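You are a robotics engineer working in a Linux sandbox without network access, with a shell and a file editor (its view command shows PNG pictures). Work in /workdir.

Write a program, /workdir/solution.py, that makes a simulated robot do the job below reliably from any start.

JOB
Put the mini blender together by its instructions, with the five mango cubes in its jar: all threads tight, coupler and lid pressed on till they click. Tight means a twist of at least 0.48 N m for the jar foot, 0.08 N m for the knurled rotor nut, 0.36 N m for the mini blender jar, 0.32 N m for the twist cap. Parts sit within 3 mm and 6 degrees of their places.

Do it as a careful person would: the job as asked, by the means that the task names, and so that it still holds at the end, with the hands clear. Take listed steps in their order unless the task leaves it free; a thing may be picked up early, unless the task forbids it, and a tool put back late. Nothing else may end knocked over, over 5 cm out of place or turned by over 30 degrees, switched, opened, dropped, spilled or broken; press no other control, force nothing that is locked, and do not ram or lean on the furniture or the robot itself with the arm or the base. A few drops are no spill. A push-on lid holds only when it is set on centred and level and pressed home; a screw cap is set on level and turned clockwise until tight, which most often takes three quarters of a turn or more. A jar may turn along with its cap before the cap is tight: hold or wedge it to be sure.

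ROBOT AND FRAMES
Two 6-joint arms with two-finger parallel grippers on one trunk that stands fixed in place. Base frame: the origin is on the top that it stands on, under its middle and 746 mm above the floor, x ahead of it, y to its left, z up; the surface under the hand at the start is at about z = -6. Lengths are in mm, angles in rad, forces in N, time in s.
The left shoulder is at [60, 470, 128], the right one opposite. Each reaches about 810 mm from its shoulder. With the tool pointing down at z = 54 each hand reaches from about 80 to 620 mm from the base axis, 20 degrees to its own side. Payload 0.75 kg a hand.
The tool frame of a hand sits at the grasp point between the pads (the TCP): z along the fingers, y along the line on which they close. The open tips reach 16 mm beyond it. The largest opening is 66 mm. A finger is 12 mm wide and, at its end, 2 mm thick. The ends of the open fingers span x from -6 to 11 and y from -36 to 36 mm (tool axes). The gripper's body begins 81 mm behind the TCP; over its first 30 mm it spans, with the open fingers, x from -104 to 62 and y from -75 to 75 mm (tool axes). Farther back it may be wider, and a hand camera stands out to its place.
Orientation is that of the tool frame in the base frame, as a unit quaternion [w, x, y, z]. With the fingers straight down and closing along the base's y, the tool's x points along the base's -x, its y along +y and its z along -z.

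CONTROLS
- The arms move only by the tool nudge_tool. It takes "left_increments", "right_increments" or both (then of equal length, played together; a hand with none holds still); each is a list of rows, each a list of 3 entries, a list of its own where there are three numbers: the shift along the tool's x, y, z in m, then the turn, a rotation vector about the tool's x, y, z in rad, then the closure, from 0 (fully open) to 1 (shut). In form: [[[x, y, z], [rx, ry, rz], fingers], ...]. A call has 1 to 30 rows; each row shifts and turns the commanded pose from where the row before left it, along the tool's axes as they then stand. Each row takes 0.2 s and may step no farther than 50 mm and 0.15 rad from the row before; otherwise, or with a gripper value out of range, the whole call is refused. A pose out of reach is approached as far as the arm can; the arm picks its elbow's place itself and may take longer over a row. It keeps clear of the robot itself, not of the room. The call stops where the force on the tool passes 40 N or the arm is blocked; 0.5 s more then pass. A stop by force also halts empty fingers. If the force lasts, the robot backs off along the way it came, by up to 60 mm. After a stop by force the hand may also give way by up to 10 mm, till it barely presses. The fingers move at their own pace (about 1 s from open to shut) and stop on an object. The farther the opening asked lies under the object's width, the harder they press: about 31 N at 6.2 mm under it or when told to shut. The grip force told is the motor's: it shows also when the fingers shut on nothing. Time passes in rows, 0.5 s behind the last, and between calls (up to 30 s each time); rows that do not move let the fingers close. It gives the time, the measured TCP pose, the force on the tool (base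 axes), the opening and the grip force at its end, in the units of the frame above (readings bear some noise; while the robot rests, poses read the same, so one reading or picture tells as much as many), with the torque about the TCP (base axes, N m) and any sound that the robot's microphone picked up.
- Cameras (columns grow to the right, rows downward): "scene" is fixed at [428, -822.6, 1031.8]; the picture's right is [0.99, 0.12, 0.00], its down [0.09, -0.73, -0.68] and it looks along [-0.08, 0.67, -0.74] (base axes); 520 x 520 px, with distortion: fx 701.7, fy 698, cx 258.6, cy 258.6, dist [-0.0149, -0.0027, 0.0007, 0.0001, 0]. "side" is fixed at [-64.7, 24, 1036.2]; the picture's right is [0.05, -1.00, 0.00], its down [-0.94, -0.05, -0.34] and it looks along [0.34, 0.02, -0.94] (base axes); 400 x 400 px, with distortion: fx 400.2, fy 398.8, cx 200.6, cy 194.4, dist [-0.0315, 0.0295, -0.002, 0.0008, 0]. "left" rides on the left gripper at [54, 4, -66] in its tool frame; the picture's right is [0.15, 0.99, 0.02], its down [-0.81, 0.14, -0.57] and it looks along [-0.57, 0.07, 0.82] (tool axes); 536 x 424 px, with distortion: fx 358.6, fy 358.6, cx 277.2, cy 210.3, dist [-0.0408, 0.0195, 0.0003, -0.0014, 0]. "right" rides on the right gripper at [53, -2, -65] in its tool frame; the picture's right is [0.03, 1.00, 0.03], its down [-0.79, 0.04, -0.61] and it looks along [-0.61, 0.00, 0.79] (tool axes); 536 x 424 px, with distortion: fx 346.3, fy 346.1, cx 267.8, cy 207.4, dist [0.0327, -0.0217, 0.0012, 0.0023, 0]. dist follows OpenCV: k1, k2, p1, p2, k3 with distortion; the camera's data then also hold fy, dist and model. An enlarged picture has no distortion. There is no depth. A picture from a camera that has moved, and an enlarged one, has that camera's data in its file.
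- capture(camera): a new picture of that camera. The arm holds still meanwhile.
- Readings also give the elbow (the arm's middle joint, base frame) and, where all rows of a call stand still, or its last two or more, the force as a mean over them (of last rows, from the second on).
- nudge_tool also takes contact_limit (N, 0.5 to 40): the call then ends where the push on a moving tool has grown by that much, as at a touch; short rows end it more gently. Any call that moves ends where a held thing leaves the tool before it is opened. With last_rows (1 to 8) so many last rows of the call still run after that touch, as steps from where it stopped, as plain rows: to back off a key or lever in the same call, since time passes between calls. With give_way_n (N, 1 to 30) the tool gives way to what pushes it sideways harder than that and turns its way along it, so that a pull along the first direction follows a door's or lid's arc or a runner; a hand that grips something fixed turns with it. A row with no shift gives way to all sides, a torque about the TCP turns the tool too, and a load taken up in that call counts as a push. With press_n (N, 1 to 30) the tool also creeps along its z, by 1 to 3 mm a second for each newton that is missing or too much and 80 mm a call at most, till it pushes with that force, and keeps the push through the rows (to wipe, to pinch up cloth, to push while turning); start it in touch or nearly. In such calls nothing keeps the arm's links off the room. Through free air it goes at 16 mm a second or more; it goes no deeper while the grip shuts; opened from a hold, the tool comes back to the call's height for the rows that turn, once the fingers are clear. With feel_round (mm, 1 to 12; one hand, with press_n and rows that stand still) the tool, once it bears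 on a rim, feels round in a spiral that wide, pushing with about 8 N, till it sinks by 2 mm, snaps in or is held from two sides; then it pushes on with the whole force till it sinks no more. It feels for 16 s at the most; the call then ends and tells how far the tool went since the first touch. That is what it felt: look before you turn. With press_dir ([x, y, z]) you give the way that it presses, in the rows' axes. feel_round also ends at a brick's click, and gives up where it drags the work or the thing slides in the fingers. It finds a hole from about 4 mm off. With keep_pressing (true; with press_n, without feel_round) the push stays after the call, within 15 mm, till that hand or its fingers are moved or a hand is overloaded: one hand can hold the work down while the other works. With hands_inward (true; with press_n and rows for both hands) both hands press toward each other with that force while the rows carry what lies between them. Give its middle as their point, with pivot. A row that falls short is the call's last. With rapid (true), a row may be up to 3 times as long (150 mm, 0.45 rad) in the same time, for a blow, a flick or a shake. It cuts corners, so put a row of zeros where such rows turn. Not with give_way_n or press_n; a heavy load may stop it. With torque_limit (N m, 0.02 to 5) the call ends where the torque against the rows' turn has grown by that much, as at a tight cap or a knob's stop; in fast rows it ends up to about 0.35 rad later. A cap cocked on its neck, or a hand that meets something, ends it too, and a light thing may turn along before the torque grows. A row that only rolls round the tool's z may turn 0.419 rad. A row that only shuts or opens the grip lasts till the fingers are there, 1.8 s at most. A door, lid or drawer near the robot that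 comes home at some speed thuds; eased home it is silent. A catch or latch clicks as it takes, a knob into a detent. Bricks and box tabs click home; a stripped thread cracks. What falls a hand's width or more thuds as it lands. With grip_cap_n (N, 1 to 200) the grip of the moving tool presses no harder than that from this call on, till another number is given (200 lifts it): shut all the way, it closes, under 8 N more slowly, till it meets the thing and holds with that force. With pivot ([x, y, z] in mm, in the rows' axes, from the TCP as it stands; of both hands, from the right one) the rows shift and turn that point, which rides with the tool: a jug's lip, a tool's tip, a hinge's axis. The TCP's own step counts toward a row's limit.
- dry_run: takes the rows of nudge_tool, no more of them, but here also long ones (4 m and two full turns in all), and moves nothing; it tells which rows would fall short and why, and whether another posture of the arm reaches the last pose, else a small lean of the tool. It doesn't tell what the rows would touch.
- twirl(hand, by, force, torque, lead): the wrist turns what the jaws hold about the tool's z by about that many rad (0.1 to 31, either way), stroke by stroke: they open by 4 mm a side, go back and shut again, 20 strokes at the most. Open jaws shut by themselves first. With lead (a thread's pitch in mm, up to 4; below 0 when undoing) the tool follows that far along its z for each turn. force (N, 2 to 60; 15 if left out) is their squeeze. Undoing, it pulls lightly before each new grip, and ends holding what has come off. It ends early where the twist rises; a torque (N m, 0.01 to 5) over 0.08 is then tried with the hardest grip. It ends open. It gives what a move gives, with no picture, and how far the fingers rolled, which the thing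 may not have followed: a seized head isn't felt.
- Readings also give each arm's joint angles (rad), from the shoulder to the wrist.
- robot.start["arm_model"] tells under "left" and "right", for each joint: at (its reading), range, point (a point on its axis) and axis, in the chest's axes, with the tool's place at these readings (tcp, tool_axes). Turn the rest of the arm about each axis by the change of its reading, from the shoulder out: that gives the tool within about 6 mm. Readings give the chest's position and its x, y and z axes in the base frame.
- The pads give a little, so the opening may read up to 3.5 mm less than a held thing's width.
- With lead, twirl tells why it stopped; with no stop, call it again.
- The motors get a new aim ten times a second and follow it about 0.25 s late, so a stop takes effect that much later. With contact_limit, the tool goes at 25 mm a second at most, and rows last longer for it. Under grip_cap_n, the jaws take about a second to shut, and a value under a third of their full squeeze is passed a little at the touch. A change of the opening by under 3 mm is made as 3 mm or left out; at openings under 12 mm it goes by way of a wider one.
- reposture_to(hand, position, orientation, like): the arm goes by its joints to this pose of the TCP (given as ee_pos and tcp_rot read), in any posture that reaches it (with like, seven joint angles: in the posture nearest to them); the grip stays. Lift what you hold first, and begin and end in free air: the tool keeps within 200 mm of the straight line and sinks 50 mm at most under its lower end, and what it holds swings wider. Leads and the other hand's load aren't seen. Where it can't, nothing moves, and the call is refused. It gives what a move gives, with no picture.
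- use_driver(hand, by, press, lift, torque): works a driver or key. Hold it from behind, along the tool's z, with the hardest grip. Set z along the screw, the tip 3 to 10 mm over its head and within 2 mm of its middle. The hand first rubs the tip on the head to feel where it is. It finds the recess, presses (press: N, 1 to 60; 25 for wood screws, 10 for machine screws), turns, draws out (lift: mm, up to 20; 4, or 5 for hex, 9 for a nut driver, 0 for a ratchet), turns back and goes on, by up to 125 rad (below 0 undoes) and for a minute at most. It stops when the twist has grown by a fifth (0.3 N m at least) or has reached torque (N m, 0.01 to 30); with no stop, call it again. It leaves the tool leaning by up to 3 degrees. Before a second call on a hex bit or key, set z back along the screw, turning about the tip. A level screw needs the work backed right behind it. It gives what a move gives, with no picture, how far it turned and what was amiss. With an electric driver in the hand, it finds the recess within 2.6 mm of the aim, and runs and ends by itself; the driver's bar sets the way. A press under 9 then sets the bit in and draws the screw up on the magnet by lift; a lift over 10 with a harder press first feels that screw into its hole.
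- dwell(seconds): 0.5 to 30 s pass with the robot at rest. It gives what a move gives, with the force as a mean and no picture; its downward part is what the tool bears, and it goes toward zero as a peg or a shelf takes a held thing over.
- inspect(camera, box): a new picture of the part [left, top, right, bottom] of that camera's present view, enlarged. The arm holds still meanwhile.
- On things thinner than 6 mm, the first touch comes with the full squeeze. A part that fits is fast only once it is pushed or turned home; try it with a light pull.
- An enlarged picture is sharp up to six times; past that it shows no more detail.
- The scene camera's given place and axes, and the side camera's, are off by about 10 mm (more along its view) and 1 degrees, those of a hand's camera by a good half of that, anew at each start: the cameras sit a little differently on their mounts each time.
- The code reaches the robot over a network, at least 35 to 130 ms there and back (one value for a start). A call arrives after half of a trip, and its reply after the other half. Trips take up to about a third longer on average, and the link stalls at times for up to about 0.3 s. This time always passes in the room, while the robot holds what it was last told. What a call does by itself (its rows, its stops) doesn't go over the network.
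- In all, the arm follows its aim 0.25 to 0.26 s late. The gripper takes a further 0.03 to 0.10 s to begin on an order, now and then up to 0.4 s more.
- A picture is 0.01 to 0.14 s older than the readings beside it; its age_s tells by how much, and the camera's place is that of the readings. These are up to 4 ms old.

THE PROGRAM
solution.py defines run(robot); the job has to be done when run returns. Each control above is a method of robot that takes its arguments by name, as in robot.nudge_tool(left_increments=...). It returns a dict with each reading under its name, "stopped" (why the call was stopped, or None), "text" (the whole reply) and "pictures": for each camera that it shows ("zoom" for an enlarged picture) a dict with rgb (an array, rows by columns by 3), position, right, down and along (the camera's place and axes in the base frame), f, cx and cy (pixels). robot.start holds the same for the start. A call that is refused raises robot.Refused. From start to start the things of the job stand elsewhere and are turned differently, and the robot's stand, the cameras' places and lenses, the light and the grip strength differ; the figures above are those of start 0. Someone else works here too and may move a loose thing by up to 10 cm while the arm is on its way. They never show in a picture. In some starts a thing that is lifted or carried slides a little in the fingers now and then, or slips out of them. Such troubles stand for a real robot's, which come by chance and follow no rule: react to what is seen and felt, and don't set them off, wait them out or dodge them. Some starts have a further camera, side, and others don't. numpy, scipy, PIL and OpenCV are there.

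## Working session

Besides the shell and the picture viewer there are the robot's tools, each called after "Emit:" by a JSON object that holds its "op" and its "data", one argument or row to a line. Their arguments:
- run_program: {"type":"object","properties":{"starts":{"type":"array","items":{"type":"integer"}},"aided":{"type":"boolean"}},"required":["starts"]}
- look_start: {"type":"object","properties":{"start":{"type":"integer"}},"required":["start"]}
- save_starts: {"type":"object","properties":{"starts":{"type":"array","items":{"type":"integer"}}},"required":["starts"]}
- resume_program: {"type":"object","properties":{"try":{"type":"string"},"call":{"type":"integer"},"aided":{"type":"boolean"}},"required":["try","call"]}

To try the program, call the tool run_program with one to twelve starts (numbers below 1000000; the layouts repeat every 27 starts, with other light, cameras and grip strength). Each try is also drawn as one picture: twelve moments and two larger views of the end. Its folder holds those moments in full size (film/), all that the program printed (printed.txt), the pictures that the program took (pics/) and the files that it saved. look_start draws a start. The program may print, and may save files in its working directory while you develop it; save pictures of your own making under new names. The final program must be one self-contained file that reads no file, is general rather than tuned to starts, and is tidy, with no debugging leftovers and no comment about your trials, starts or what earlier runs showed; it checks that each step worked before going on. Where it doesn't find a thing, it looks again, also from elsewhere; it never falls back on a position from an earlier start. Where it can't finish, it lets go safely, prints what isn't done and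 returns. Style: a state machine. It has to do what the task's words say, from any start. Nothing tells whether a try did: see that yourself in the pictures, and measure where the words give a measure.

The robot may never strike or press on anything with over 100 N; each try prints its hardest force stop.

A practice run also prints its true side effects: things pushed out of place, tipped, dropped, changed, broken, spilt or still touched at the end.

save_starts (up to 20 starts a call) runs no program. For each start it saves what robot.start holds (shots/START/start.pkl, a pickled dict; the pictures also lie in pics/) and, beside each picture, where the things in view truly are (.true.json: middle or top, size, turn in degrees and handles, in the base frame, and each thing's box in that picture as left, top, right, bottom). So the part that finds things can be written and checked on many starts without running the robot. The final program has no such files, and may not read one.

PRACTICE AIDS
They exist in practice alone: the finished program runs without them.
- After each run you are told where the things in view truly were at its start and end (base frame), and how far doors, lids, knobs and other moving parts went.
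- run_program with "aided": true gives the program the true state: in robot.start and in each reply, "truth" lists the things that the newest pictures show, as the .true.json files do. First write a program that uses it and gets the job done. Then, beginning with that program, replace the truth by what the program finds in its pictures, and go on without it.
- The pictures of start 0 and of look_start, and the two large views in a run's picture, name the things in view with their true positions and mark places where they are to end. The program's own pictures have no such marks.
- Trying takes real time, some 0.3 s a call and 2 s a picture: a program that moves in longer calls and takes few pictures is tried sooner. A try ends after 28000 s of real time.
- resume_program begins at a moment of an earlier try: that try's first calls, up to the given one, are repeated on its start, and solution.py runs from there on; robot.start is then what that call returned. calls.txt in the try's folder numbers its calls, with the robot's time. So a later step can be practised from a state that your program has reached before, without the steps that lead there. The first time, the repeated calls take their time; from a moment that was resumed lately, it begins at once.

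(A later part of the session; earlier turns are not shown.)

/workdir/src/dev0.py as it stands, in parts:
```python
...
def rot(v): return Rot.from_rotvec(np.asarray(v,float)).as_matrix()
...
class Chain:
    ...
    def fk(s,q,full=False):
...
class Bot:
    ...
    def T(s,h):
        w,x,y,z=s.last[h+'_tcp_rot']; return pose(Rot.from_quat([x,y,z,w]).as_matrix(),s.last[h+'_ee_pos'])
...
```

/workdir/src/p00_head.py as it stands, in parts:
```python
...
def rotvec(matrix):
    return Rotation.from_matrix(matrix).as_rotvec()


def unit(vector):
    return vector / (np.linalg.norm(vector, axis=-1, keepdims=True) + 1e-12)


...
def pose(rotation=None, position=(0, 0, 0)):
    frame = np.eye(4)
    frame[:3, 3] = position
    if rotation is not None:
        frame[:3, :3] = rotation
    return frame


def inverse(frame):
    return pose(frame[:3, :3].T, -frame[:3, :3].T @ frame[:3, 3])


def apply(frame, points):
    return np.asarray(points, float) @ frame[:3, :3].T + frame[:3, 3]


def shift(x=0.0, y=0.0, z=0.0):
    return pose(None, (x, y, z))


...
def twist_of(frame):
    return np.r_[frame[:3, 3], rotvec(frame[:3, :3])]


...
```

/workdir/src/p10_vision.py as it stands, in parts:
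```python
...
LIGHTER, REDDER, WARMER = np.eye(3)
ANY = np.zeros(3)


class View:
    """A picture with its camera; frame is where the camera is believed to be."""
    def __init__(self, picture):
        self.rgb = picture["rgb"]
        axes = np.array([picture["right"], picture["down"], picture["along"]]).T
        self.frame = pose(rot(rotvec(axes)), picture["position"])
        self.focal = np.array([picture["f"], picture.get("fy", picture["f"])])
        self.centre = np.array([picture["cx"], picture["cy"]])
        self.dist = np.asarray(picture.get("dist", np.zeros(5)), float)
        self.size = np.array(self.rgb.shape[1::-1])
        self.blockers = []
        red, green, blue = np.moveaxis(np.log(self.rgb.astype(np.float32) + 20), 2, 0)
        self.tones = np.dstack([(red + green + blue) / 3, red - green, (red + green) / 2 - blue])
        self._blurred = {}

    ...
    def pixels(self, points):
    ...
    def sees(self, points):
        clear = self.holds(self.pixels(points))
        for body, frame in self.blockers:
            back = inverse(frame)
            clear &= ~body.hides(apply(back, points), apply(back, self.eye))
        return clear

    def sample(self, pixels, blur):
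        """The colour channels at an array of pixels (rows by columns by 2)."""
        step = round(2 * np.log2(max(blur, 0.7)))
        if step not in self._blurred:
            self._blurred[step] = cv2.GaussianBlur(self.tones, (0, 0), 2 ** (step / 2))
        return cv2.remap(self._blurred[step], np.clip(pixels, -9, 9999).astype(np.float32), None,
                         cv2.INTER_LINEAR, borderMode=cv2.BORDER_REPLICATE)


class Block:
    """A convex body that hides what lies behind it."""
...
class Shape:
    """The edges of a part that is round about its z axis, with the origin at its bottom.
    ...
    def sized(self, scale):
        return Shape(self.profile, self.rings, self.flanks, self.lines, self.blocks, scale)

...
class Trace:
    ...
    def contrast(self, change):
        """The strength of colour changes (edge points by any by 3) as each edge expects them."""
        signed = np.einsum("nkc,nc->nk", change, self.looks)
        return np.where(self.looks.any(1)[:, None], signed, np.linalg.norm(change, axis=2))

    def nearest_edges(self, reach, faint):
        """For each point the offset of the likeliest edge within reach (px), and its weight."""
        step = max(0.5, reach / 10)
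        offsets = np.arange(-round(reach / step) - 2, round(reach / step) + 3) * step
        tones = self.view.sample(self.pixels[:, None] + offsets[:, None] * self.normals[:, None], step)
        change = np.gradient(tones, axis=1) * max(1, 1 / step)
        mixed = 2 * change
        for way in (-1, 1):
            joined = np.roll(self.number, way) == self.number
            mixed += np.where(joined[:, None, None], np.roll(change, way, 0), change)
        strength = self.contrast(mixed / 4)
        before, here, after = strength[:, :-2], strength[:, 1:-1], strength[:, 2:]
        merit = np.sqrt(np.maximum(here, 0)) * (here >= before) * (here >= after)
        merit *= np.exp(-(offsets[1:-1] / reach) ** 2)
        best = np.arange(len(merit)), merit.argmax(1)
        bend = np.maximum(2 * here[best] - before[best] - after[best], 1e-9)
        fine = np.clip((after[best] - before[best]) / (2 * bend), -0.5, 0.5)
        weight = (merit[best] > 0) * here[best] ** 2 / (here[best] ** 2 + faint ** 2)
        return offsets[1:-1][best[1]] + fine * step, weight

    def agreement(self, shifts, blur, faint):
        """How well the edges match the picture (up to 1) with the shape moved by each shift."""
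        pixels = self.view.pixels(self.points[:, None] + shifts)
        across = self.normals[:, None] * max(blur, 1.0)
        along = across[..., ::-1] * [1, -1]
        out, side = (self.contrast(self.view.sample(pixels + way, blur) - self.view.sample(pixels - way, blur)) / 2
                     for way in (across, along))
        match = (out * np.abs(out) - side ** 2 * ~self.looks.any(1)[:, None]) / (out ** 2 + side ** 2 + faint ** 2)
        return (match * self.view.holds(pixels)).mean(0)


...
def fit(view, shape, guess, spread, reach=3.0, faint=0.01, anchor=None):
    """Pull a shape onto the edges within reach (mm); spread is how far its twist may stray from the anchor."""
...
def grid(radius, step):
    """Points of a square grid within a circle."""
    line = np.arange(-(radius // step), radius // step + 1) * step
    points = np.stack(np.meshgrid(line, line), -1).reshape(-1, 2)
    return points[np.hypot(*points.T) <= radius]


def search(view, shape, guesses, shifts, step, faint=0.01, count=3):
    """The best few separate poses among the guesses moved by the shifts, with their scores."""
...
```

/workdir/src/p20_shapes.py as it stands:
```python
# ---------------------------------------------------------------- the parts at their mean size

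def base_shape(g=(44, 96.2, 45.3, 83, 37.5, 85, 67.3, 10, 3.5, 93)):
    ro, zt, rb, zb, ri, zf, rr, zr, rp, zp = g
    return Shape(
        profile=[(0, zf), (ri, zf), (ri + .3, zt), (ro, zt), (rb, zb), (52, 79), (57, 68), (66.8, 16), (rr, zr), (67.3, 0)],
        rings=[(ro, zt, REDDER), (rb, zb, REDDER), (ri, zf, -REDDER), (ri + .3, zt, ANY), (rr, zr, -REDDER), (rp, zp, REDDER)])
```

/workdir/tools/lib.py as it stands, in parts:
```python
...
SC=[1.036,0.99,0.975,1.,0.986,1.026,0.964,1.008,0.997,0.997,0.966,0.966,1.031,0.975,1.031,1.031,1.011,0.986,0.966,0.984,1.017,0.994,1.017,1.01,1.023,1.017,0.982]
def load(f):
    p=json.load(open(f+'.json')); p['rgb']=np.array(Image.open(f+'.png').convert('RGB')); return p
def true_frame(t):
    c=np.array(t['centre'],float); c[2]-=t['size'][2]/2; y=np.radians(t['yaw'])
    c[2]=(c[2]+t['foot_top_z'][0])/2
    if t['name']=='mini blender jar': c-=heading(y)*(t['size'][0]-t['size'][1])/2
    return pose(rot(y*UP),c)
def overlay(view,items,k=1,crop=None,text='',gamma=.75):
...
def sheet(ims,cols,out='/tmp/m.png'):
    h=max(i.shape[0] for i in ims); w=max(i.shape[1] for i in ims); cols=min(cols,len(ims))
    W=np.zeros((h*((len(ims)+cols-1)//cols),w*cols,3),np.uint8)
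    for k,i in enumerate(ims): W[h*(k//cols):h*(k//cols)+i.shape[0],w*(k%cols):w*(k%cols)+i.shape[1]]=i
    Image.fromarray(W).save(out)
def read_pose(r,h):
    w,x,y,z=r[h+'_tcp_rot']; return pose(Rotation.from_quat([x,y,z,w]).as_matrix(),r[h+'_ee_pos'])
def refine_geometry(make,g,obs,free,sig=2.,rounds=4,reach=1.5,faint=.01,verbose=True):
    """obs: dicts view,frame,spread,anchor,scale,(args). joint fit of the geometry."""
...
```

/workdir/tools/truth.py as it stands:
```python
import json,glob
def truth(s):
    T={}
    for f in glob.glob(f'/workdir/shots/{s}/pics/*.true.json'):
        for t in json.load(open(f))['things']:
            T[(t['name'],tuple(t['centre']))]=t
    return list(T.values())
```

View /tmp/m.png

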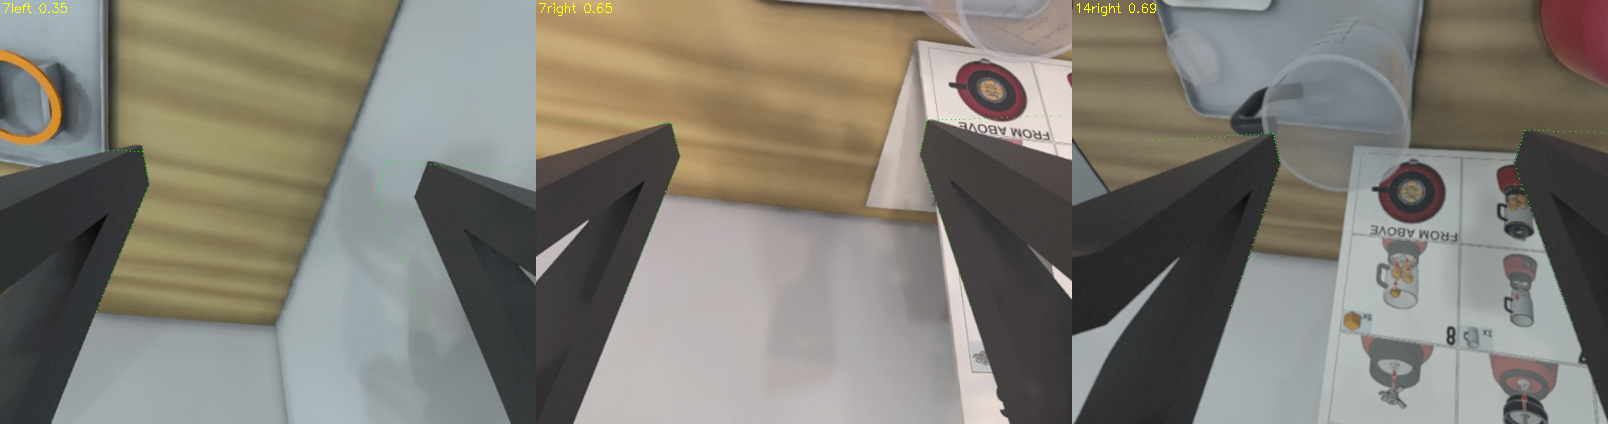

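```bash
cd /workdir; cat > /tmp/a.py <<'E'
exec(open('/workdir/tools/lib.py').read())
def fingers(g,o,eye):
    xa,xb,za,zb,yi,yo,Xa,Xb,Yi,Yo=g; L=[];B=[]
    for s in (1,-1):
        P=lambda x,y,z:np.array([x,s*(y+o/2),z])
        V=np.array([P(xa,yi,za),P(xb,yi,zb),P(xb,yo,zb),P(xa,yo,za),P(Xa,Yi,-24),P(Xb,Yi,-24),P(Xb,Yo,-24),P(Xa,Yo,-24)])
        Fs=[(0,1,2,3)]+[(i,(i+1)%4,(i+1)%4+4,i+4) for i in range(4)]
        fr=[]
        for f in Fs:
            n=np.cross(V[f[2]]-V[f[0]],V[f[3]]-V[f[1]]); c=V[list(f)].mean(0); n*=np.sign(n@(c-V.mean(0))); fr.append(n@(eye-c)>0)
        for i in range(5):
            for j in range(i):
                e=list(set(Fs[i])&set(Fs[j]))
                if len(e)==2 and fr[i]!=fr[j]:
                    a,b=V[e]
                    if np.cross(b-a,eye-a)@(a-V.mean(0))<0: a,b=b,a
                    L.append((a,b,LIGHTER))
        B.append(Block(V,-.3))
    return Shape(lines=L,blocks=B)
g=[-2.5,8.5,16,16,0,1.3,-16,18.5,3.6,17]
obs=[]
def add(p,T,o,tag,ext=False):
    v=View(p); v.frame=inverse(T)@v.frame
    sh=fingers(g,o,v.eye); S=grid(45 if ext else 14,1)@v.frame[:3,:2].T
    if ext: G=[pose(rot(v.frame[:3,2]*d)) for d in np.arange(-.15,.16,.03)]
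    else: G=[shift(*(v.frame[:3,2]*d)) for d in np.arange(-18,19,3)]
    c=search(v,sh,G,S,1,.03,1)[0][1]
    obs.append(dict(view=v,frame=c,anchor=np.eye(4),spread=[15,15,15,.04,.04,.04] if ext else [4,4,4,.01,.01,.01],scale=1,args=(o,v.eye),tag=tag))
for s in range(40):
    st=pickle.load(open(f'shots/{s}/start.pkl','rb'))
    for h in HANDS: add(st['pictures'][h],read_pose(st,h),st[h+'_opening'],f'{s}{h}')
L=pickle.load(open(f'runs/007_start7/log.pkl','rb')); last={}
for i,(n,a,r) in enumerate(L):
    last.update(r)
    if n=='inspect' and i>8 and r['pictures']['zoom']['f']>3000: add(r['pictures']['zoom'],read_pose(last,'left'),last['left_opening'],'ext',True)
g=refine_geometry(fingers,g,obs[:80]+obs[80:]*10,[0,1,2,4,5,6,7,8,9],rounds=8,sig=3)
E=np.array([twist_of(inverse(o['view'].frame)@inverse(o['frame'])@o['view'].frame) for o in obs[:80]]); E[:,3:]*=57.3
print(E.mean(0),E.std(0))
M=np.array([twist_of(inverse(o['frame'])@o['view'].frame) for o in obs[:80]]); print(M.mean(0),M.std(0))
M0=np.array([twist_of(o['view'].frame) for o in obs[:80]]); print(M0.mean(0),M0.std(0),M0.min(0),M0.max(0))
print(np.sort([o['support'] for o in obs])[:10])
for o in obs[80:]: print(twist_of(o['frame'])*[1,1,1,57,57,57])
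sheet([overlay(o['view'],[(fingers(g,*o['args']),o['frame'])],2,400,text=f"{o['tag']} {o['support']:.2f}") for o in sorted(obs[:80],key=lambda o:o['support'])[::20]+obs[80:]],4)
obs=[]
for run in ('005_start3','005_start6','005_start7'):
    L=pickle.load(open(f'runs/{run}/log.pkl','rb'))
    for h in HANDS:
        k=0
        for (n,a,r),(n0,a0,r0) in zip(L[1:],L):
            if n=='capture' and a['camera']==h and k<2:
                k+=1; add(r['pictures'][h],read_pose(r0,h),r0[h+'_opening'],run+h); o=obs[-1]
                F=fit(o['view'],fingers(g,*o['args']),o['frame'],o['spread'],anchor=np.eye(4)); print(o['tag'],o['args'][0],twist_of(F.frame)*[1,1,1,57,57,57],round(F.support,2))
E
time python3 /tmp/a.py
```

```text
[ -0.95   9.12  15.85  16.    -0.55   0.91 -16.54  18.1    4.04  16.66] support 0.619
[ -0.34   9.4   16.02  16.    -0.93   0.62 -15.43  17.49   3.46  18.  ] support 0.883
sd [0.43 0.42 0.04 0.02 0.02 0.43 0.43 0.05 0.05]
[ 0.64 -0.7   1.05 -0.07  0.01  0.04] [3.72 3.4  6.96 0.36 0.37 0.34]
[ 48.52  -0.01 -63.05  -0.48  -0.49   1.51] [5.86 5.79 5.66 0.06 0.05 0.09]
[ 48.57  -0.63 -64.35  -0.48  -0.49   1.51] [3.23 4.29 1.95 0.05 0.05 0.09] [ 42.74  -8.85 -67.47  -0.6   -0.62   1.36] [ 56.56   8.81 -57.23  -0.34  -0.38   1.69]
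[0.59 0.62 0.76 0.76 0.78 0.79 0.81 0.82 0.84 0.84]
[ 6.88 -4.85 -6.53  3.1   0.28  2.81]
[ 3.35 -4.13 -6.6   3.38  1.27  3.95]
[ -8.11   7.83 -12.59   1.44  -0.77   4.12]
[-1.11  0.41 -8.42 -0.14 -2.71 -1.25]
005_start3left 65.9 [ 4.63 -3.97 -6.92 -0.09  0.58  0.41] 1.0
005_start3left 33.1 [ 5.2  -4.05 -8.44 -0.05  0.64  0.48] 0.99
005_start3right 65.9 [-1.34 -1.3   2.17 -0.19  0.26  0.07] 1.0
005_start3right 33.1 [-0.42 -1.18  0.56 -0.13  0.25 -0.01] 0.94
005_start6left 66.1 [-9.06 -4.06 -2.9   0.55 -0.42 -0.4 ] 1.0
005_start6left 33.1 [-7.94 -4.02 -4.61  0.49 -0.47 -0.24] 1.0
005_start6right 66.1 [-3.97  7.85 -5.26 -0.21 -0.13  0.21] 0.96
005_start6right 33.1 [-2.86  7.76 -7.28 -0.28 -0.11  0.12] 1.0
005_start7left 66.0 [ 11.05  -0.19 -15.02   0.16   0.27   0.29] 1.0
005_start7left 32.9 [ 11.93  -0.47 -17.1    0.26   0.46   0.48] 0.99
005_start7right 66.0 [ 1.15 -4.91  3.75 -0.27  0.14 -0.07] 1.0
005_start7right 32.9 [ 2.17 -4.7   0.88 -0.49  0.22 -0.3 ] 1.0
real	0m37.229s
user	0m35.917s
sys	0m1.955s
```

View /tmp/m.png

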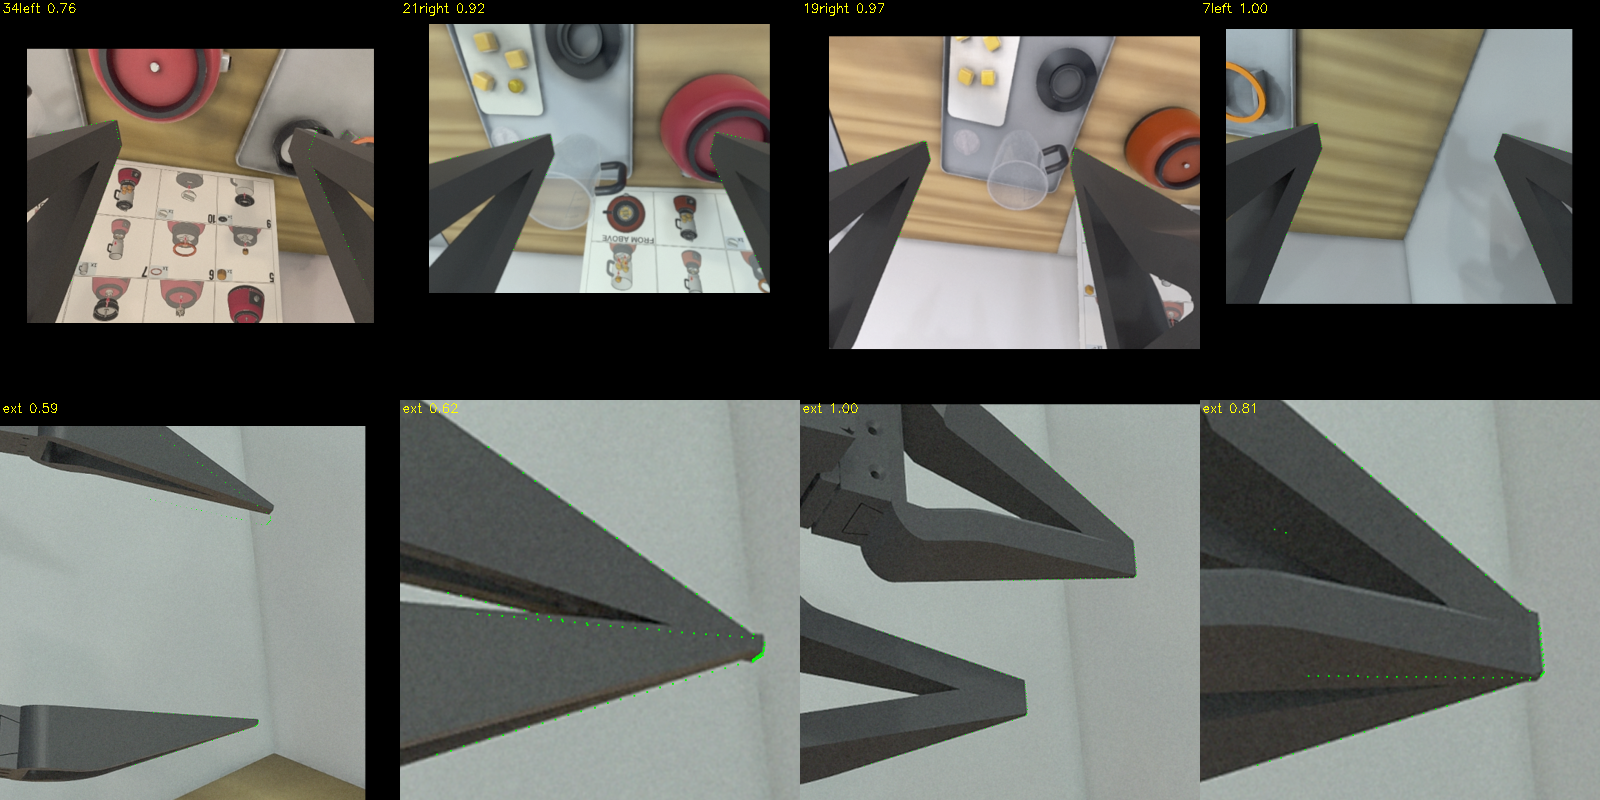

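```bash
cd /workdir; cat >> src/p20_shapes.py <<'E'


def finger_corners(opening, side):
    """One finger in the tool frame: four corners each at its tip, 40 mm back, and its root."""
    sections = [(16, -1.1, 8.65, -0.25, 1.3), (-24, -16.2, 16.75, 4.1, 18.7), (-60, -30, 24, 8, 34)]
    return np.array([(x, side * (y + opening / 2), z) for z, x0, x1, y0, y1 in sections
                     for x, y in ((x0, y0), (x1, y0), (x1, y1), (x0, y1))])


def fingers_outline(opening):
    """The fingers' outline as the hand's own camera sees it."""
    lines = []
    for side in (1, -1):
        chain = finger_corners(opening, side)[[6, 2, 1, 0, 4]][::side]
        lines += [(start, end, LIGHTER) for start, end in zip(chain, chain[1:])]
    return Shape(lines=lines)


def fingers_body(opening):
    return Shape(blocks=[Block(finger_corners(opening, side), 1.0) for side in (1, -1)])
E
cat >> tools/lib.py <<'E'
def hand_views(run):
    """views of a dev0 run with finger-calibrated mounts"""
    L=pickle.load(open(f'/workdir/runs/{run}/log.pkl','rb')); st=L[0][2]; fix={}; mount={}
    for h in HANDS:
        v=View(st['pictures'][h]); v.frame=inverse(read_pose(st,h))@v.frame; sh=fingers_outline(st[h+'_opening'])
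        C=search(v,sh,[shift(*(v.frame[:3,2]*d)) for d in np.arange(-21,22,3)],grid(16,1)@v.frame[:3,:2].T,1,.03,6)
        F=max((fit(v,sh,c,[4,4,6,.007,.007,.007],anchor=np.eye(4)) for _,c in C),key=lambda F:F.support)
        mount[h]=inverse(F.frame)@v.frame; fix[h]=inverse(v.frame)@mount[h]
    last={}; out=[]
    for i,(n,a,r) in enumerate(L):
        last.update(r)
        if n in('capture','inspect'):
            h=a['camera']; v=View(list(r['pictures'].values())[0]); o=dict(view=v,h=h,i=i,kind=n)
            if h in HANDS:
                v.frame=v.frame@fix[h]; T=v.frame@inverse(mount[h]); v.blockers=[(fingers_body(last[h+'_opening']),T)]
                o.update(T=T,mount=mount[h],q=np.array(last[h+'_joint angles'])[[0,1,3,4,5,6]],F=last[h+'_wrist_force'],cmd=r['cmd'][h])
            out.append(o)
    return st,out
E
cat > /tmp/a.py <<'E'
exec(open('/workdir/tools/lib.py').read())
obs=[]
for s in (3,6,7):
    st,V=hand_views(f'005_start{s}'); X=true_frame([t for t in truth(s) if t['name']=='mini blender base'][0]); sh=base_shape().sized(SC[s])
    for h in HANDS:
      for o in [o for o in V if o['h']==h][-18:]:
        v=o['view']
        C=search(v,sh,[shift(*(unit(X[:3,3]-v.eye)*d))@X for d in (-12,0,12)],grid(44,2.5)@v.frame[:3,:2].T,2.5,.03,3)
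        sp=[15,15,15,.08,.08,1e-4]
        F=max((fit(v,sh,c,sp,5,anchor=X) for _,c in C),key=lambda F:F.support)
        o.update(frame=F.frame,anchor=X,spread=sp,scale=SC[s],support=F.support,s=s); obs.append(o)
g=refine_geometry(base_shape,base_shape.__defaults__[0],obs,[0,2,3,4,5,7,8,9],rounds=6,sig=3,reach=2)
print(np.sort([o['support'] for o in obs])[:20])
sheet([overlay(o['view'],[(base_shape(g).sized(o['scale']),o['frame'])],3,450,text=f"{o['support']:.2f}") for o in sorted(obs,key=lambda o:o['support'])[::18]],3)
for o in obs:
    if o['s']==3 or (o['s']==6 and o['h']=='left'):
        W=o['anchor']@inverse(o['frame']); Tt=W@o['T']
        print(o['s'],o['h'],o['q'],'dp',Tt[:3,3]-o['T'][:3,3],'rot',np.degrees(rotvec(W[:3,:3]))[:2],round(o['support'],2))
E
time python3 /tmp/a.py
```

```text
[43.6  96.2  44.86 82.67 37.5  84.77 67.3  15.96  3.82 92.58] support 0.661
[43.3  96.2  43.56 80.45 37.29 84.74 67.3  21.43  3.87 92.39] support 0.775
sd [0.02 0.04 0.09 0.02 0.02 0.12 0.01 0.03]
[0.57 0.61 0.64 0.64 0.64 0.64 0.65 0.65 0.66 0.66 0.67 0.68 0.68 0.68 0.68 0.68 0.68 0.68 0.7  0.7 ]
3 left [ 1.36  0.29  1.45 -0.49  1.02  1.87] dp [ 2.79  4.99 -1.47] rot [-0.72  0.45] 0.57
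3 left [0.99 0.19 1.65 0.31 0.8  2.04] dp [ 1.79  1.65 -2.7 ] rot [0.78 1.49] 0.84
3 left [ 1.24  0.43  1.15 -0.23  1.31  1.08] dp [ 1.67  4.02 -1.57] rot [0.07 0.24] 0.68
3 left [ 1.15  0.81  0.49 -0.03  1.8   2.28] dp [-0.05  3.77 -1.4 ] rot [ 1.09 -0.44] 0.8
3 left [1.06 0.49 1.11 0.18 1.36 0.89] dp [ 1.2   3.   -1.78] rot [1.06 0.53] 0.79
3 left [ 1.14  0.17  1.61 -0.16  0.9   0.58] dp [ 3.69  1.73 -2.38] rot [0.04 1.08] 0.68
3 left [ 1.04  0.26  1.33  0.18  1.22 -0.26] dp [ 2.7   1.52 -2.85] rot [1.08 1.41] 0.74
3 left [ 1.16  0.19  1.64 -0.24  0.83 -0.95] dp [ 3.58  2.03 -2.52] rot [0.08 1.3 ] 0.66
3 left [ 1.18  0.27  1.36 -0.24  1.16 -1.16] dp [ 2.75  2.06 -2.4 ] rot [0.15 0.78] 0.68
3 left [ 1.07  0.58  0.9   0.04  1.52 -2.72] dp [ 0.17  1.3  -1.31] rot [ 1.82 -0.29] 0.79
3 left [ 1.12  0.19  1.57 -0.26  0.9  -1.46] dp [ 3.27  0.52 -2.38] rot [0.06 1.19] 0.68
3 left [ 0.99  0.37  1.3   0.17  1.18 -2.85] dp [ 1.85  1.15 -2.36] rot [1.24 1.15] 0.72
3 left [ 0.97  0.38  1.17  0.21  1.3  -1.78] dp [ 1.67  0.93 -2.59] rot [1.28 1.43] 0.64
3 left [ 1.21  0.21  1.51 -0.19  1.03  0.45] dp [ 3.86  3.19 -2.2 ] rot [0.04 0.89] 0.65
3 left [ 1.2   0.12  1.75 -0.47  0.7  -0.53] dp [ 4.    1.63 -2.13] rot [-0.38  1.34] 0.64
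3 left [ 1.07  0.59  0.76 -0.    1.78 -0.93] dp [ 3.07  1.4  -1.67] rot [1.18 0.42] 0.64
3 left [ 0.81  0.39  1.32  0.58  1.1  -2.54] dp [-0.3  -0.64 -2.9 ] rot [1.55 2.16] 0.61
3 left [ 1.11  0.27  1.51 -0.15  0.83 -1.56] dp [ 1.67  0.89 -2.64] rot [0.32 1.53] 0.7
3 right [ 1.27  0.08  1.73 -0.35  1.    0.62] dp [-5.71  7.01  0.6 ] rot [-0.65 -0.28] 0.67
3 right [1.07 0.26 1.43 0.17 1.17 0.56] dp [-2.34  5.1   1.78] rot [ 1.27 -1.05] 0.87
3 right [0.99 0.07 1.83 0.44 0.68 1.9 ] dp [-1.83  2.41  1.9 ] rot [ 0.93 -2.71] 0.84
3 right [ 1.17  0.24  1.36 -0.19  1.32  0.88] dp [-4.37  4.92  0.13] rot [0.12 0.04] 0.79
3 right [1.16 0.5  0.97 0.   1.6  0.97] dp [-0.82  5.43  0.33] rot [1.23 0.29] 0.75
3 right [ 0.99  0.06  1.79  0.2   0.88 -0.96] dp [-5.43  4.48  2.17] rot [ 0.44 -1.72] 0.71
3 right [ 1.16 -0.05  1.89 -0.29  0.7  -1.1 ] dp [-5.88  4.56  1.02] rot [-0.72 -1.52] 0.81
3 right [ 1.05  0.28  1.4   0.01  1.07 -1.59] dp [-3.32  1.54  1.79] rot [ 0.49 -1.19] 0.85
3 right [ 1.04  0.64  0.75 -0.01  1.72 -2.73] dp [-2.98  0.07 -0.11] rot [1.19 0.14] 0.81
3 right [ 1.05  0.18  1.65  0.07  0.89 -2.76] dp [-3.97  2.75  1.46] rot [ 0.49 -1.68] 0.7
3 right [ 1.03  0.63  0.85 -0.    1.66 -2.75] dp [-3.41  0.34  0.44] rot [1.28 0.29] 0.85
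3 right [ 1.04  0.33  1.26  0.02  1.39 -1.07] dp [-5.27  3.44  0.83] rot [ 0.93 -0.41] 0.82
3 right [ 1.05  0.56  0.85  0.04  1.65 -2.02] dp [-4.14  0.63  0.68] rot [ 1.78 -0.78] 0.82
3 right [ 1.01  0.2   1.53  0.04  1.09 -1.07] dp [-5.29  2.96  1.48] rot [ 0.56 -0.97] 0.83
3 right [ 1.1  -0.01  1.91 -0.02  0.62 -0.05] dp [-4.11  4.6   2.57] rot [-0.31 -1.87] 0.65
3 right [ 1.24  0.27  1.33 -0.27  1.29 -0.37] dp [-3.78  5.56  0.24] rot [-0.27 -0.13] 0.87
3 right [ 1.19  0.28  1.45 -0.3   1.06 -2.07] dp [-5.88  4.23  0.17] rot [-1.54 -2.21] 0.93
3 right [ 1.07  0.44  1.09 -0.03  1.46 -2.71] dp [-6.43  0.33  0.91] rot [ 1.57 -1.7 ] 0.79
6 left [ 1.33  0.16  1.62 -0.53  0.98  1.94] dp [-3.92  1.34  1.65] rot [-2.96  2.3 ] 0.77
6 left [0.91 0.07 1.8  0.33 0.76 2.  ] dp [ 0.82 -1.22  4.4 ] rot [-2.59  1.91] 0.82
6 left [ 1.19  0.29  1.37 -0.23  1.23  1.12] dp [-3.95 -0.83  2.23] rot [-2.63  1.55] 0.84
6 left [ 1.09  0.56  0.95 -0.03  1.59  2.29] dp [-5.25 -0.85  2.49] rot [-2.08  1.12] 0.82
6 left [0.99 0.33 1.35 0.19 1.27 0.87] dp [-2.12 -1.8   4.36] rot [-2.17  1.67] 0.82
6 left [ 1.08  0.05  1.76 -0.18  0.86  0.61] dp [-1.   -1.73  3.38] rot [-2.87  1.78] 0.83
6 left [ 0.96  0.12  1.52  0.19  1.16 -0.28] dp [-1.6  -1.74  4.32] rot [-2.52  1.51] 0.89
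6 left [ 1.1   0.07  1.8  -0.26  0.79 -0.92] dp [-1.51 -2.12  3.57] rot [-2.98  2.21] 0.85
6 left [ 1.12  0.14  1.55 -0.25  1.11 -1.14] dp [-3.29 -2.26  2.59] rot [-2.65  1.67] 0.78
6 left [ 1.    0.41  1.17  0.04  1.42 -2.72] dp [-5.33 -3.18  3.72] rot [-1.82  0.65] 0.79
6 left [ 1.05  0.08  1.71 -0.26  0.86 -1.46] dp [-1.73 -3.22  2.94] rot [-2.93  2.  ] 0.82
6 left [ 0.91  0.24  1.5   0.18  1.11 -2.87] dp [-1.48 -3.32  3.79] rot [-2.29  1.77] 0.78
6 left [ 0.9   0.24  1.38  0.22  1.23 -1.8 ] dp [-2.21 -3.59  4.47] rot [-1.98  1.53] 0.74
6 left [ 1.15  0.09  1.67 -0.19  0.99  0.47] dp [-1.88 -0.62  3.14] rot [-2.85  1.98] 0.82
6 left [ 1.15  0.01  1.9  -0.5   0.67 -0.49] dp [-1.99 -1.77  3.24] rot [-2.94  2.27] 0.82
6 left [ 1.    0.4   1.07 -0.    1.66 -0.93] dp [-4.06 -4.24  2.7 ] rot [-1.58  0.45] 0.74
6 left [ 0.72  0.27  1.5   0.6   1.06 -2.6 ] dp [-0.06 -4.63  5.52] rot [-1.84  1.74] 0.74
6 left [ 1.05  0.14  1.67 -0.16  0.79 -1.54] dp [-2.86 -3.06  3.82] rot [-2.79  1.97] 0.75
real	0m52.121s
user	0m50.958s
sys	0m3.149s
```

View /tmp/m.png

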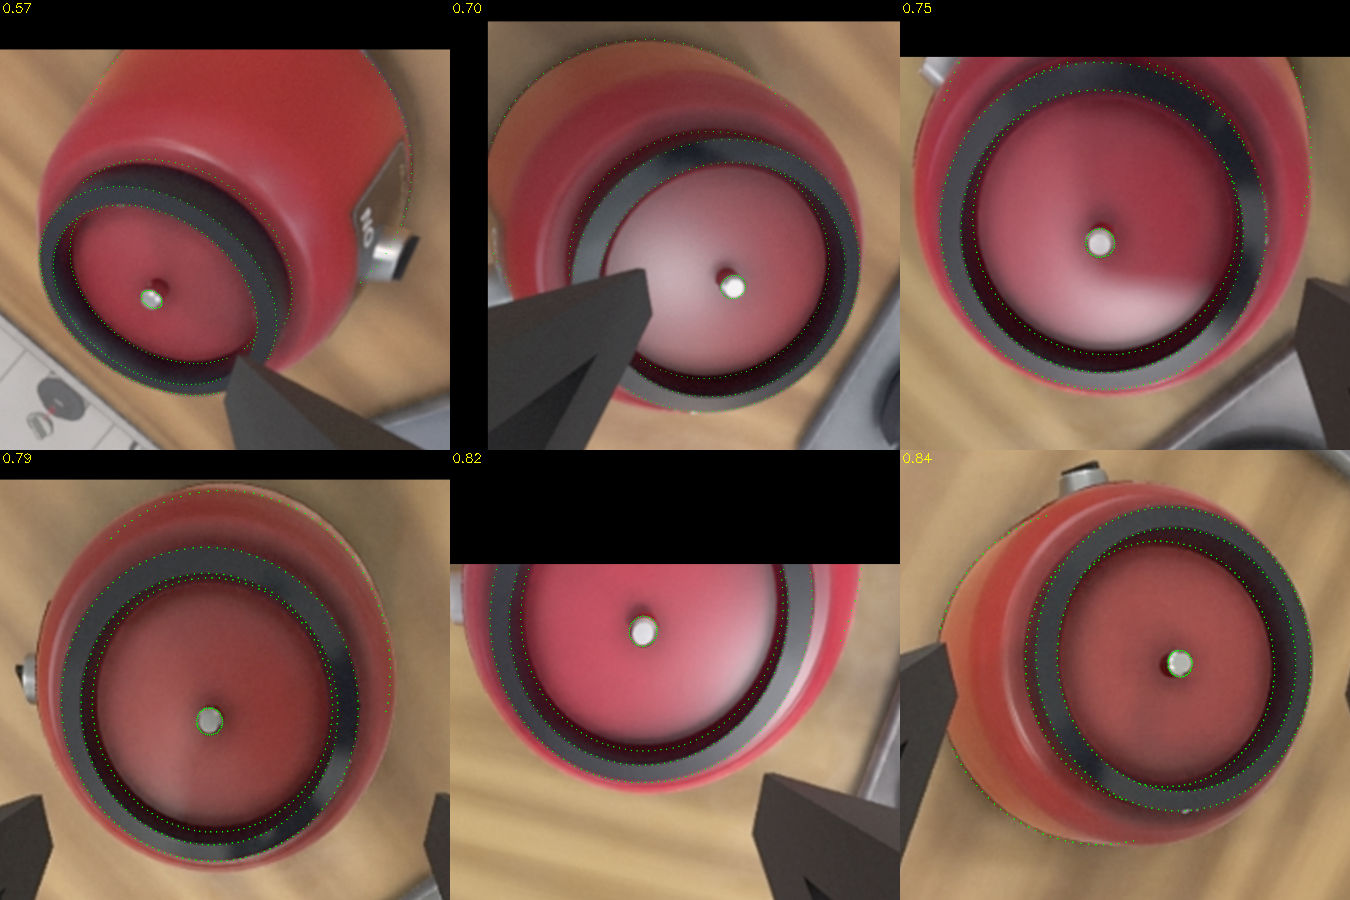

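```bash
cd /workdir; python3 - <<'E'
s=open('src/p10_vision.py').read()
s=s.replace('''ANY = np.zeros(3)
''','''ANY = np.zeros(3)
OPPONENT = np.array([[1 / 3, 1, 0.5], [1 / 3, -1, 0.5], [1 / 3, 0, -1]], np.float32)
''')
s=s.replace('''        red, green, blue = np.moveaxis(np.log(self.rgb.astype(np.float32) + 20), 2, 0)
        self.tones = np.dstack([(red + green + blue) / 3, red - green, (red + green) / 2 - blue])
''','''        self.colours = self.rgb.astype(np.float32) + 20
''')
s=s.replace("cv2.GaussianBlur(self.tones,","cv2.GaussianBlur(self.colours,")
s=s.replace('''        tones = self.view.sample(self.pixels[:, None] + offsets[:, None] * self.normals[:, None], step)
        change = np.gradient(tones, axis=1) * max(1, 1 / step)
''','''        colours = self.view.sample(self.pixels[:, None] + offsets[:, None] * self.normals[:, None], step)
        change = np.gradient(colours, axis=1) / colours.mean(1, keepdims=True) @ OPPONENT * max(1, 1 / step)
''')
s=s.replace('''        out, side = (self.contrast(self.view.sample(pixels + way, blur) - self.view.sample(pixels - way, blur)) / 2
                     for way in (across, along))
''','''        ratios = (self.view.sample(pixels + way, blur) / self.view.sample(pixels - way, blur) for way in (across, along))
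        out, side = (self.contrast(np.log(ratio) @ OPPONENT) / 2 for ratio in ratios)
''')
open('src/p10_vision.py','w').write(s)
s=open('src/p20_shapes.py').read()
a=s.index('def base_shape'); b=s.index('def finger_corners')
s=s[:a]+'''def base_shape(g=(43.3, 96.2, 44.5, 82, 37.3, 84.7, 67.3, 10, 3.7, 92.5, 37.6, 66.5, 59.5)):
    ro, zt, rb, zb, ri, zf, rr, zr, rp, zp, rt, f0, f1 = g
    return Shape(
        profile=[(0, zf), (ri, zf), (rt, zt), (ro, zt), (rb, zb), (52, 77), (56, 68), (f1, 55), (f0, 18), (rr, zr), (67.3, 0)],
        rings=[(ro, zt, ANY), (rb, zb, LIGHTER), (ri, zf, -LIGHTER), (rt, zt, ANY), (rr, zr, ANY), (rp, zp, REDDER)],
        flanks=[(f0, 18, f1, 55, ANY)])


'''+s[b:]
open('src/p20_shapes.py','w').write(s)
E
cat > /tmp/a.py <<'E'
exec(open('/workdir/tools/lib.py').read())
obs=[]
for s in (3,6,7):
    st,V=hand_views(f'005_start{s}'); X=true_frame([t for t in truth(s) if t['name']=='mini blender base'][0]); sh=base_shape().sized(SC[s])
    VV=[o for h in HANDS for o in [o for o in V if o['h']==h][-18:]]
    if s==7:
        VV+=[o for o in hand_views('006_start7')[1] if o['h'] in HANDS and o['kind']=='inspect' and o['view'].sees(apply(X,[[0,0,96]]))[0]]
        VV+=[dict(view=View(load('runs/003_start7/pics/008_zoom')),h='scene',kind='z')]*3
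    for o in VV:
        v=o['view']
        C=search(v,sh,[shift(*(unit(X[:3,3]-v.eye)*d))@X for d in (-12,0,12)],grid(30,2.5)@v.frame[:3,:2].T,2.5,.03,2)
        sp=[15,15,15,.08,.08,1e-4]
        F=max((fit(v,sh,c,sp,5,anchor=X) for _,c in C),key=lambda F:F.support)
        o.update(frame=F.frame,anchor=X,spread=sp,scale=SC[s],support=F.support,s=s); obs.append(o)
g=refine_geometry(base_shape,base_shape.__defaults__[0],obs,[0,2,3,4,5,7,8,9,10,11,12],rounds=6,sig=3,reach=2)
print(np.sort([o['support'] for o in obs])[:20])
sheet([overlay(o['view'],[(base_shape(g).sized(o['scale']),o['frame'])],2,450,text=f"{o['support']:.2f}") for o in obs[108:-2]],3)
pickle.dump([{k:v for k,v in o.items() if k!='view'} for o in obs[:108]],open('/tmp/obs.pkl','wb'))
E
time python3 /tmp/a.py
cat > /tmp/b.py <<'E'
exec(open('/workdir/tools/lib.py').read())
sys.path.insert(0,'src'); from dev0 import Chain
obs=pickle.load(open('/tmp/obs.pkl','rb'))
for s in (3,6,7):
  st=pickle.load(open(f'shots/{s}/start.pkl','rb'))
  for h in HANDS:
    ch=Chain(st['arm_model'][h]); O=[o for o in obs if o['s']==s and o['h']==h]
    for o in O: o['J']=ch.fk(o['q'],True)[1]
    def f(x,ret=False):
        R=[]
        for o in O:
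            d=o['J']@np.radians(x[:6]); T=pose(rot(d[3:])@o['T'][:3,:3],o['T'][:3,3]+d[:3]+x[6:9])@shift(4,0,16)@pose(rot(np.radians(x[9:12])))@shift(-4,0,-16)@shift(*x[13:16])
            Z=inverse(o['T']@o['mount'])@o['frame']@shift(0,0,92); Z[:3,3]*=1+x[12]/100
            W=T@o['mount']@Z
            R.append(np.r_[W[:3,3]-apply(o['anchor'],[0,0,92]),np.degrees(W[:2,2])])
        R=np.array(R)
        return R if ret else np.r_[(R/[.5,.5,.5,.25,.25]).ravel(),x[:6]/2,x[6:9]/15,x[9:12]/.4,x[12]/2,x[13:16]/.7]
    r=least_squares(f,np.zeros(16),loss='soft_l1'); print(s,h,r.x,'res',f(r.x,True).std(0))
E
python3 /tmp/b.py
```

```text
[43.25 96.2  44.37 82.63 36.49 83.67 67.3   9.39  3.62 92.24 37.46 66.87 60.28] support 0.681
[43.51 96.2  44.85 84.72 35.68 84.65 67.3   8.43  3.62 92.1  37.68 67.53 61.31] support 0.91
sd [0.03 0.03 0.03 0.03 0.02 0.13 0.01 0.02 0.03 0.04 0.04]
[0.51 0.79 0.82 0.83 0.84 0.85 0.85 0.86 0.86 0.87 0.87 0.87 0.87 0.87 0.88 0.88 0.88 0.88 0.88 0.88]
3 left [-0.1   0.26 -0.09 -0.5   0.89  3.   -0.06 -1.41  0.88  0.19 -0.1  -0.08  0.68  0.06 -0.09 -0.21] res [0.14 0.16 0.21 0.15 0.24]
3 right [-0.01 -0.26  0.    0.79 -0.76 -3.93 -1.49 -1.34 -1.03 -0.18  0.28 -0.08  0.72 -0.41 -0.06 -0.  ] res [0.16 0.09 0.23 0.31 0.4 ]
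6 left [-0.19 -0.03 -0.58  1.75 -0.64  2.59 -2.43  2.8  -0.28  0.17  0.04 -0.09  0.65 -0.39  0.16 -0.06] res [0.21 0.21 0.33 0.29 0.32]
6 right [ 0.6   0.48 -0.35 -1.64 -0.16 -3.27 -1.64  1.24  2.35 -0.34 -0.17 -0.08  0.41 -0.2   0.09 -0.05] res [0.12 0.16 0.18 0.22 0.25]
7 left [ 0.78  0.13 -0.31 -3.41 -0.02 -0.26 -3.12 -4.38  0.22  0.28 -0.06  0.    0.43 -0.33  0.01 -0.02] res [0.88 0.93 4.64 0.21 0.14]
7 right [ 0.29 -0.09 -0.03  3.35 -3.38 -0.75 -1.78 -9.56  2.83 -0.12  0.03 -0.05  0.89 -0.02  0.23 -0.27] res [0.21 0.12 0.2  0.23 0.31]
real	0m47.457s
user	0m45.272s
sys	0m3.372s
```

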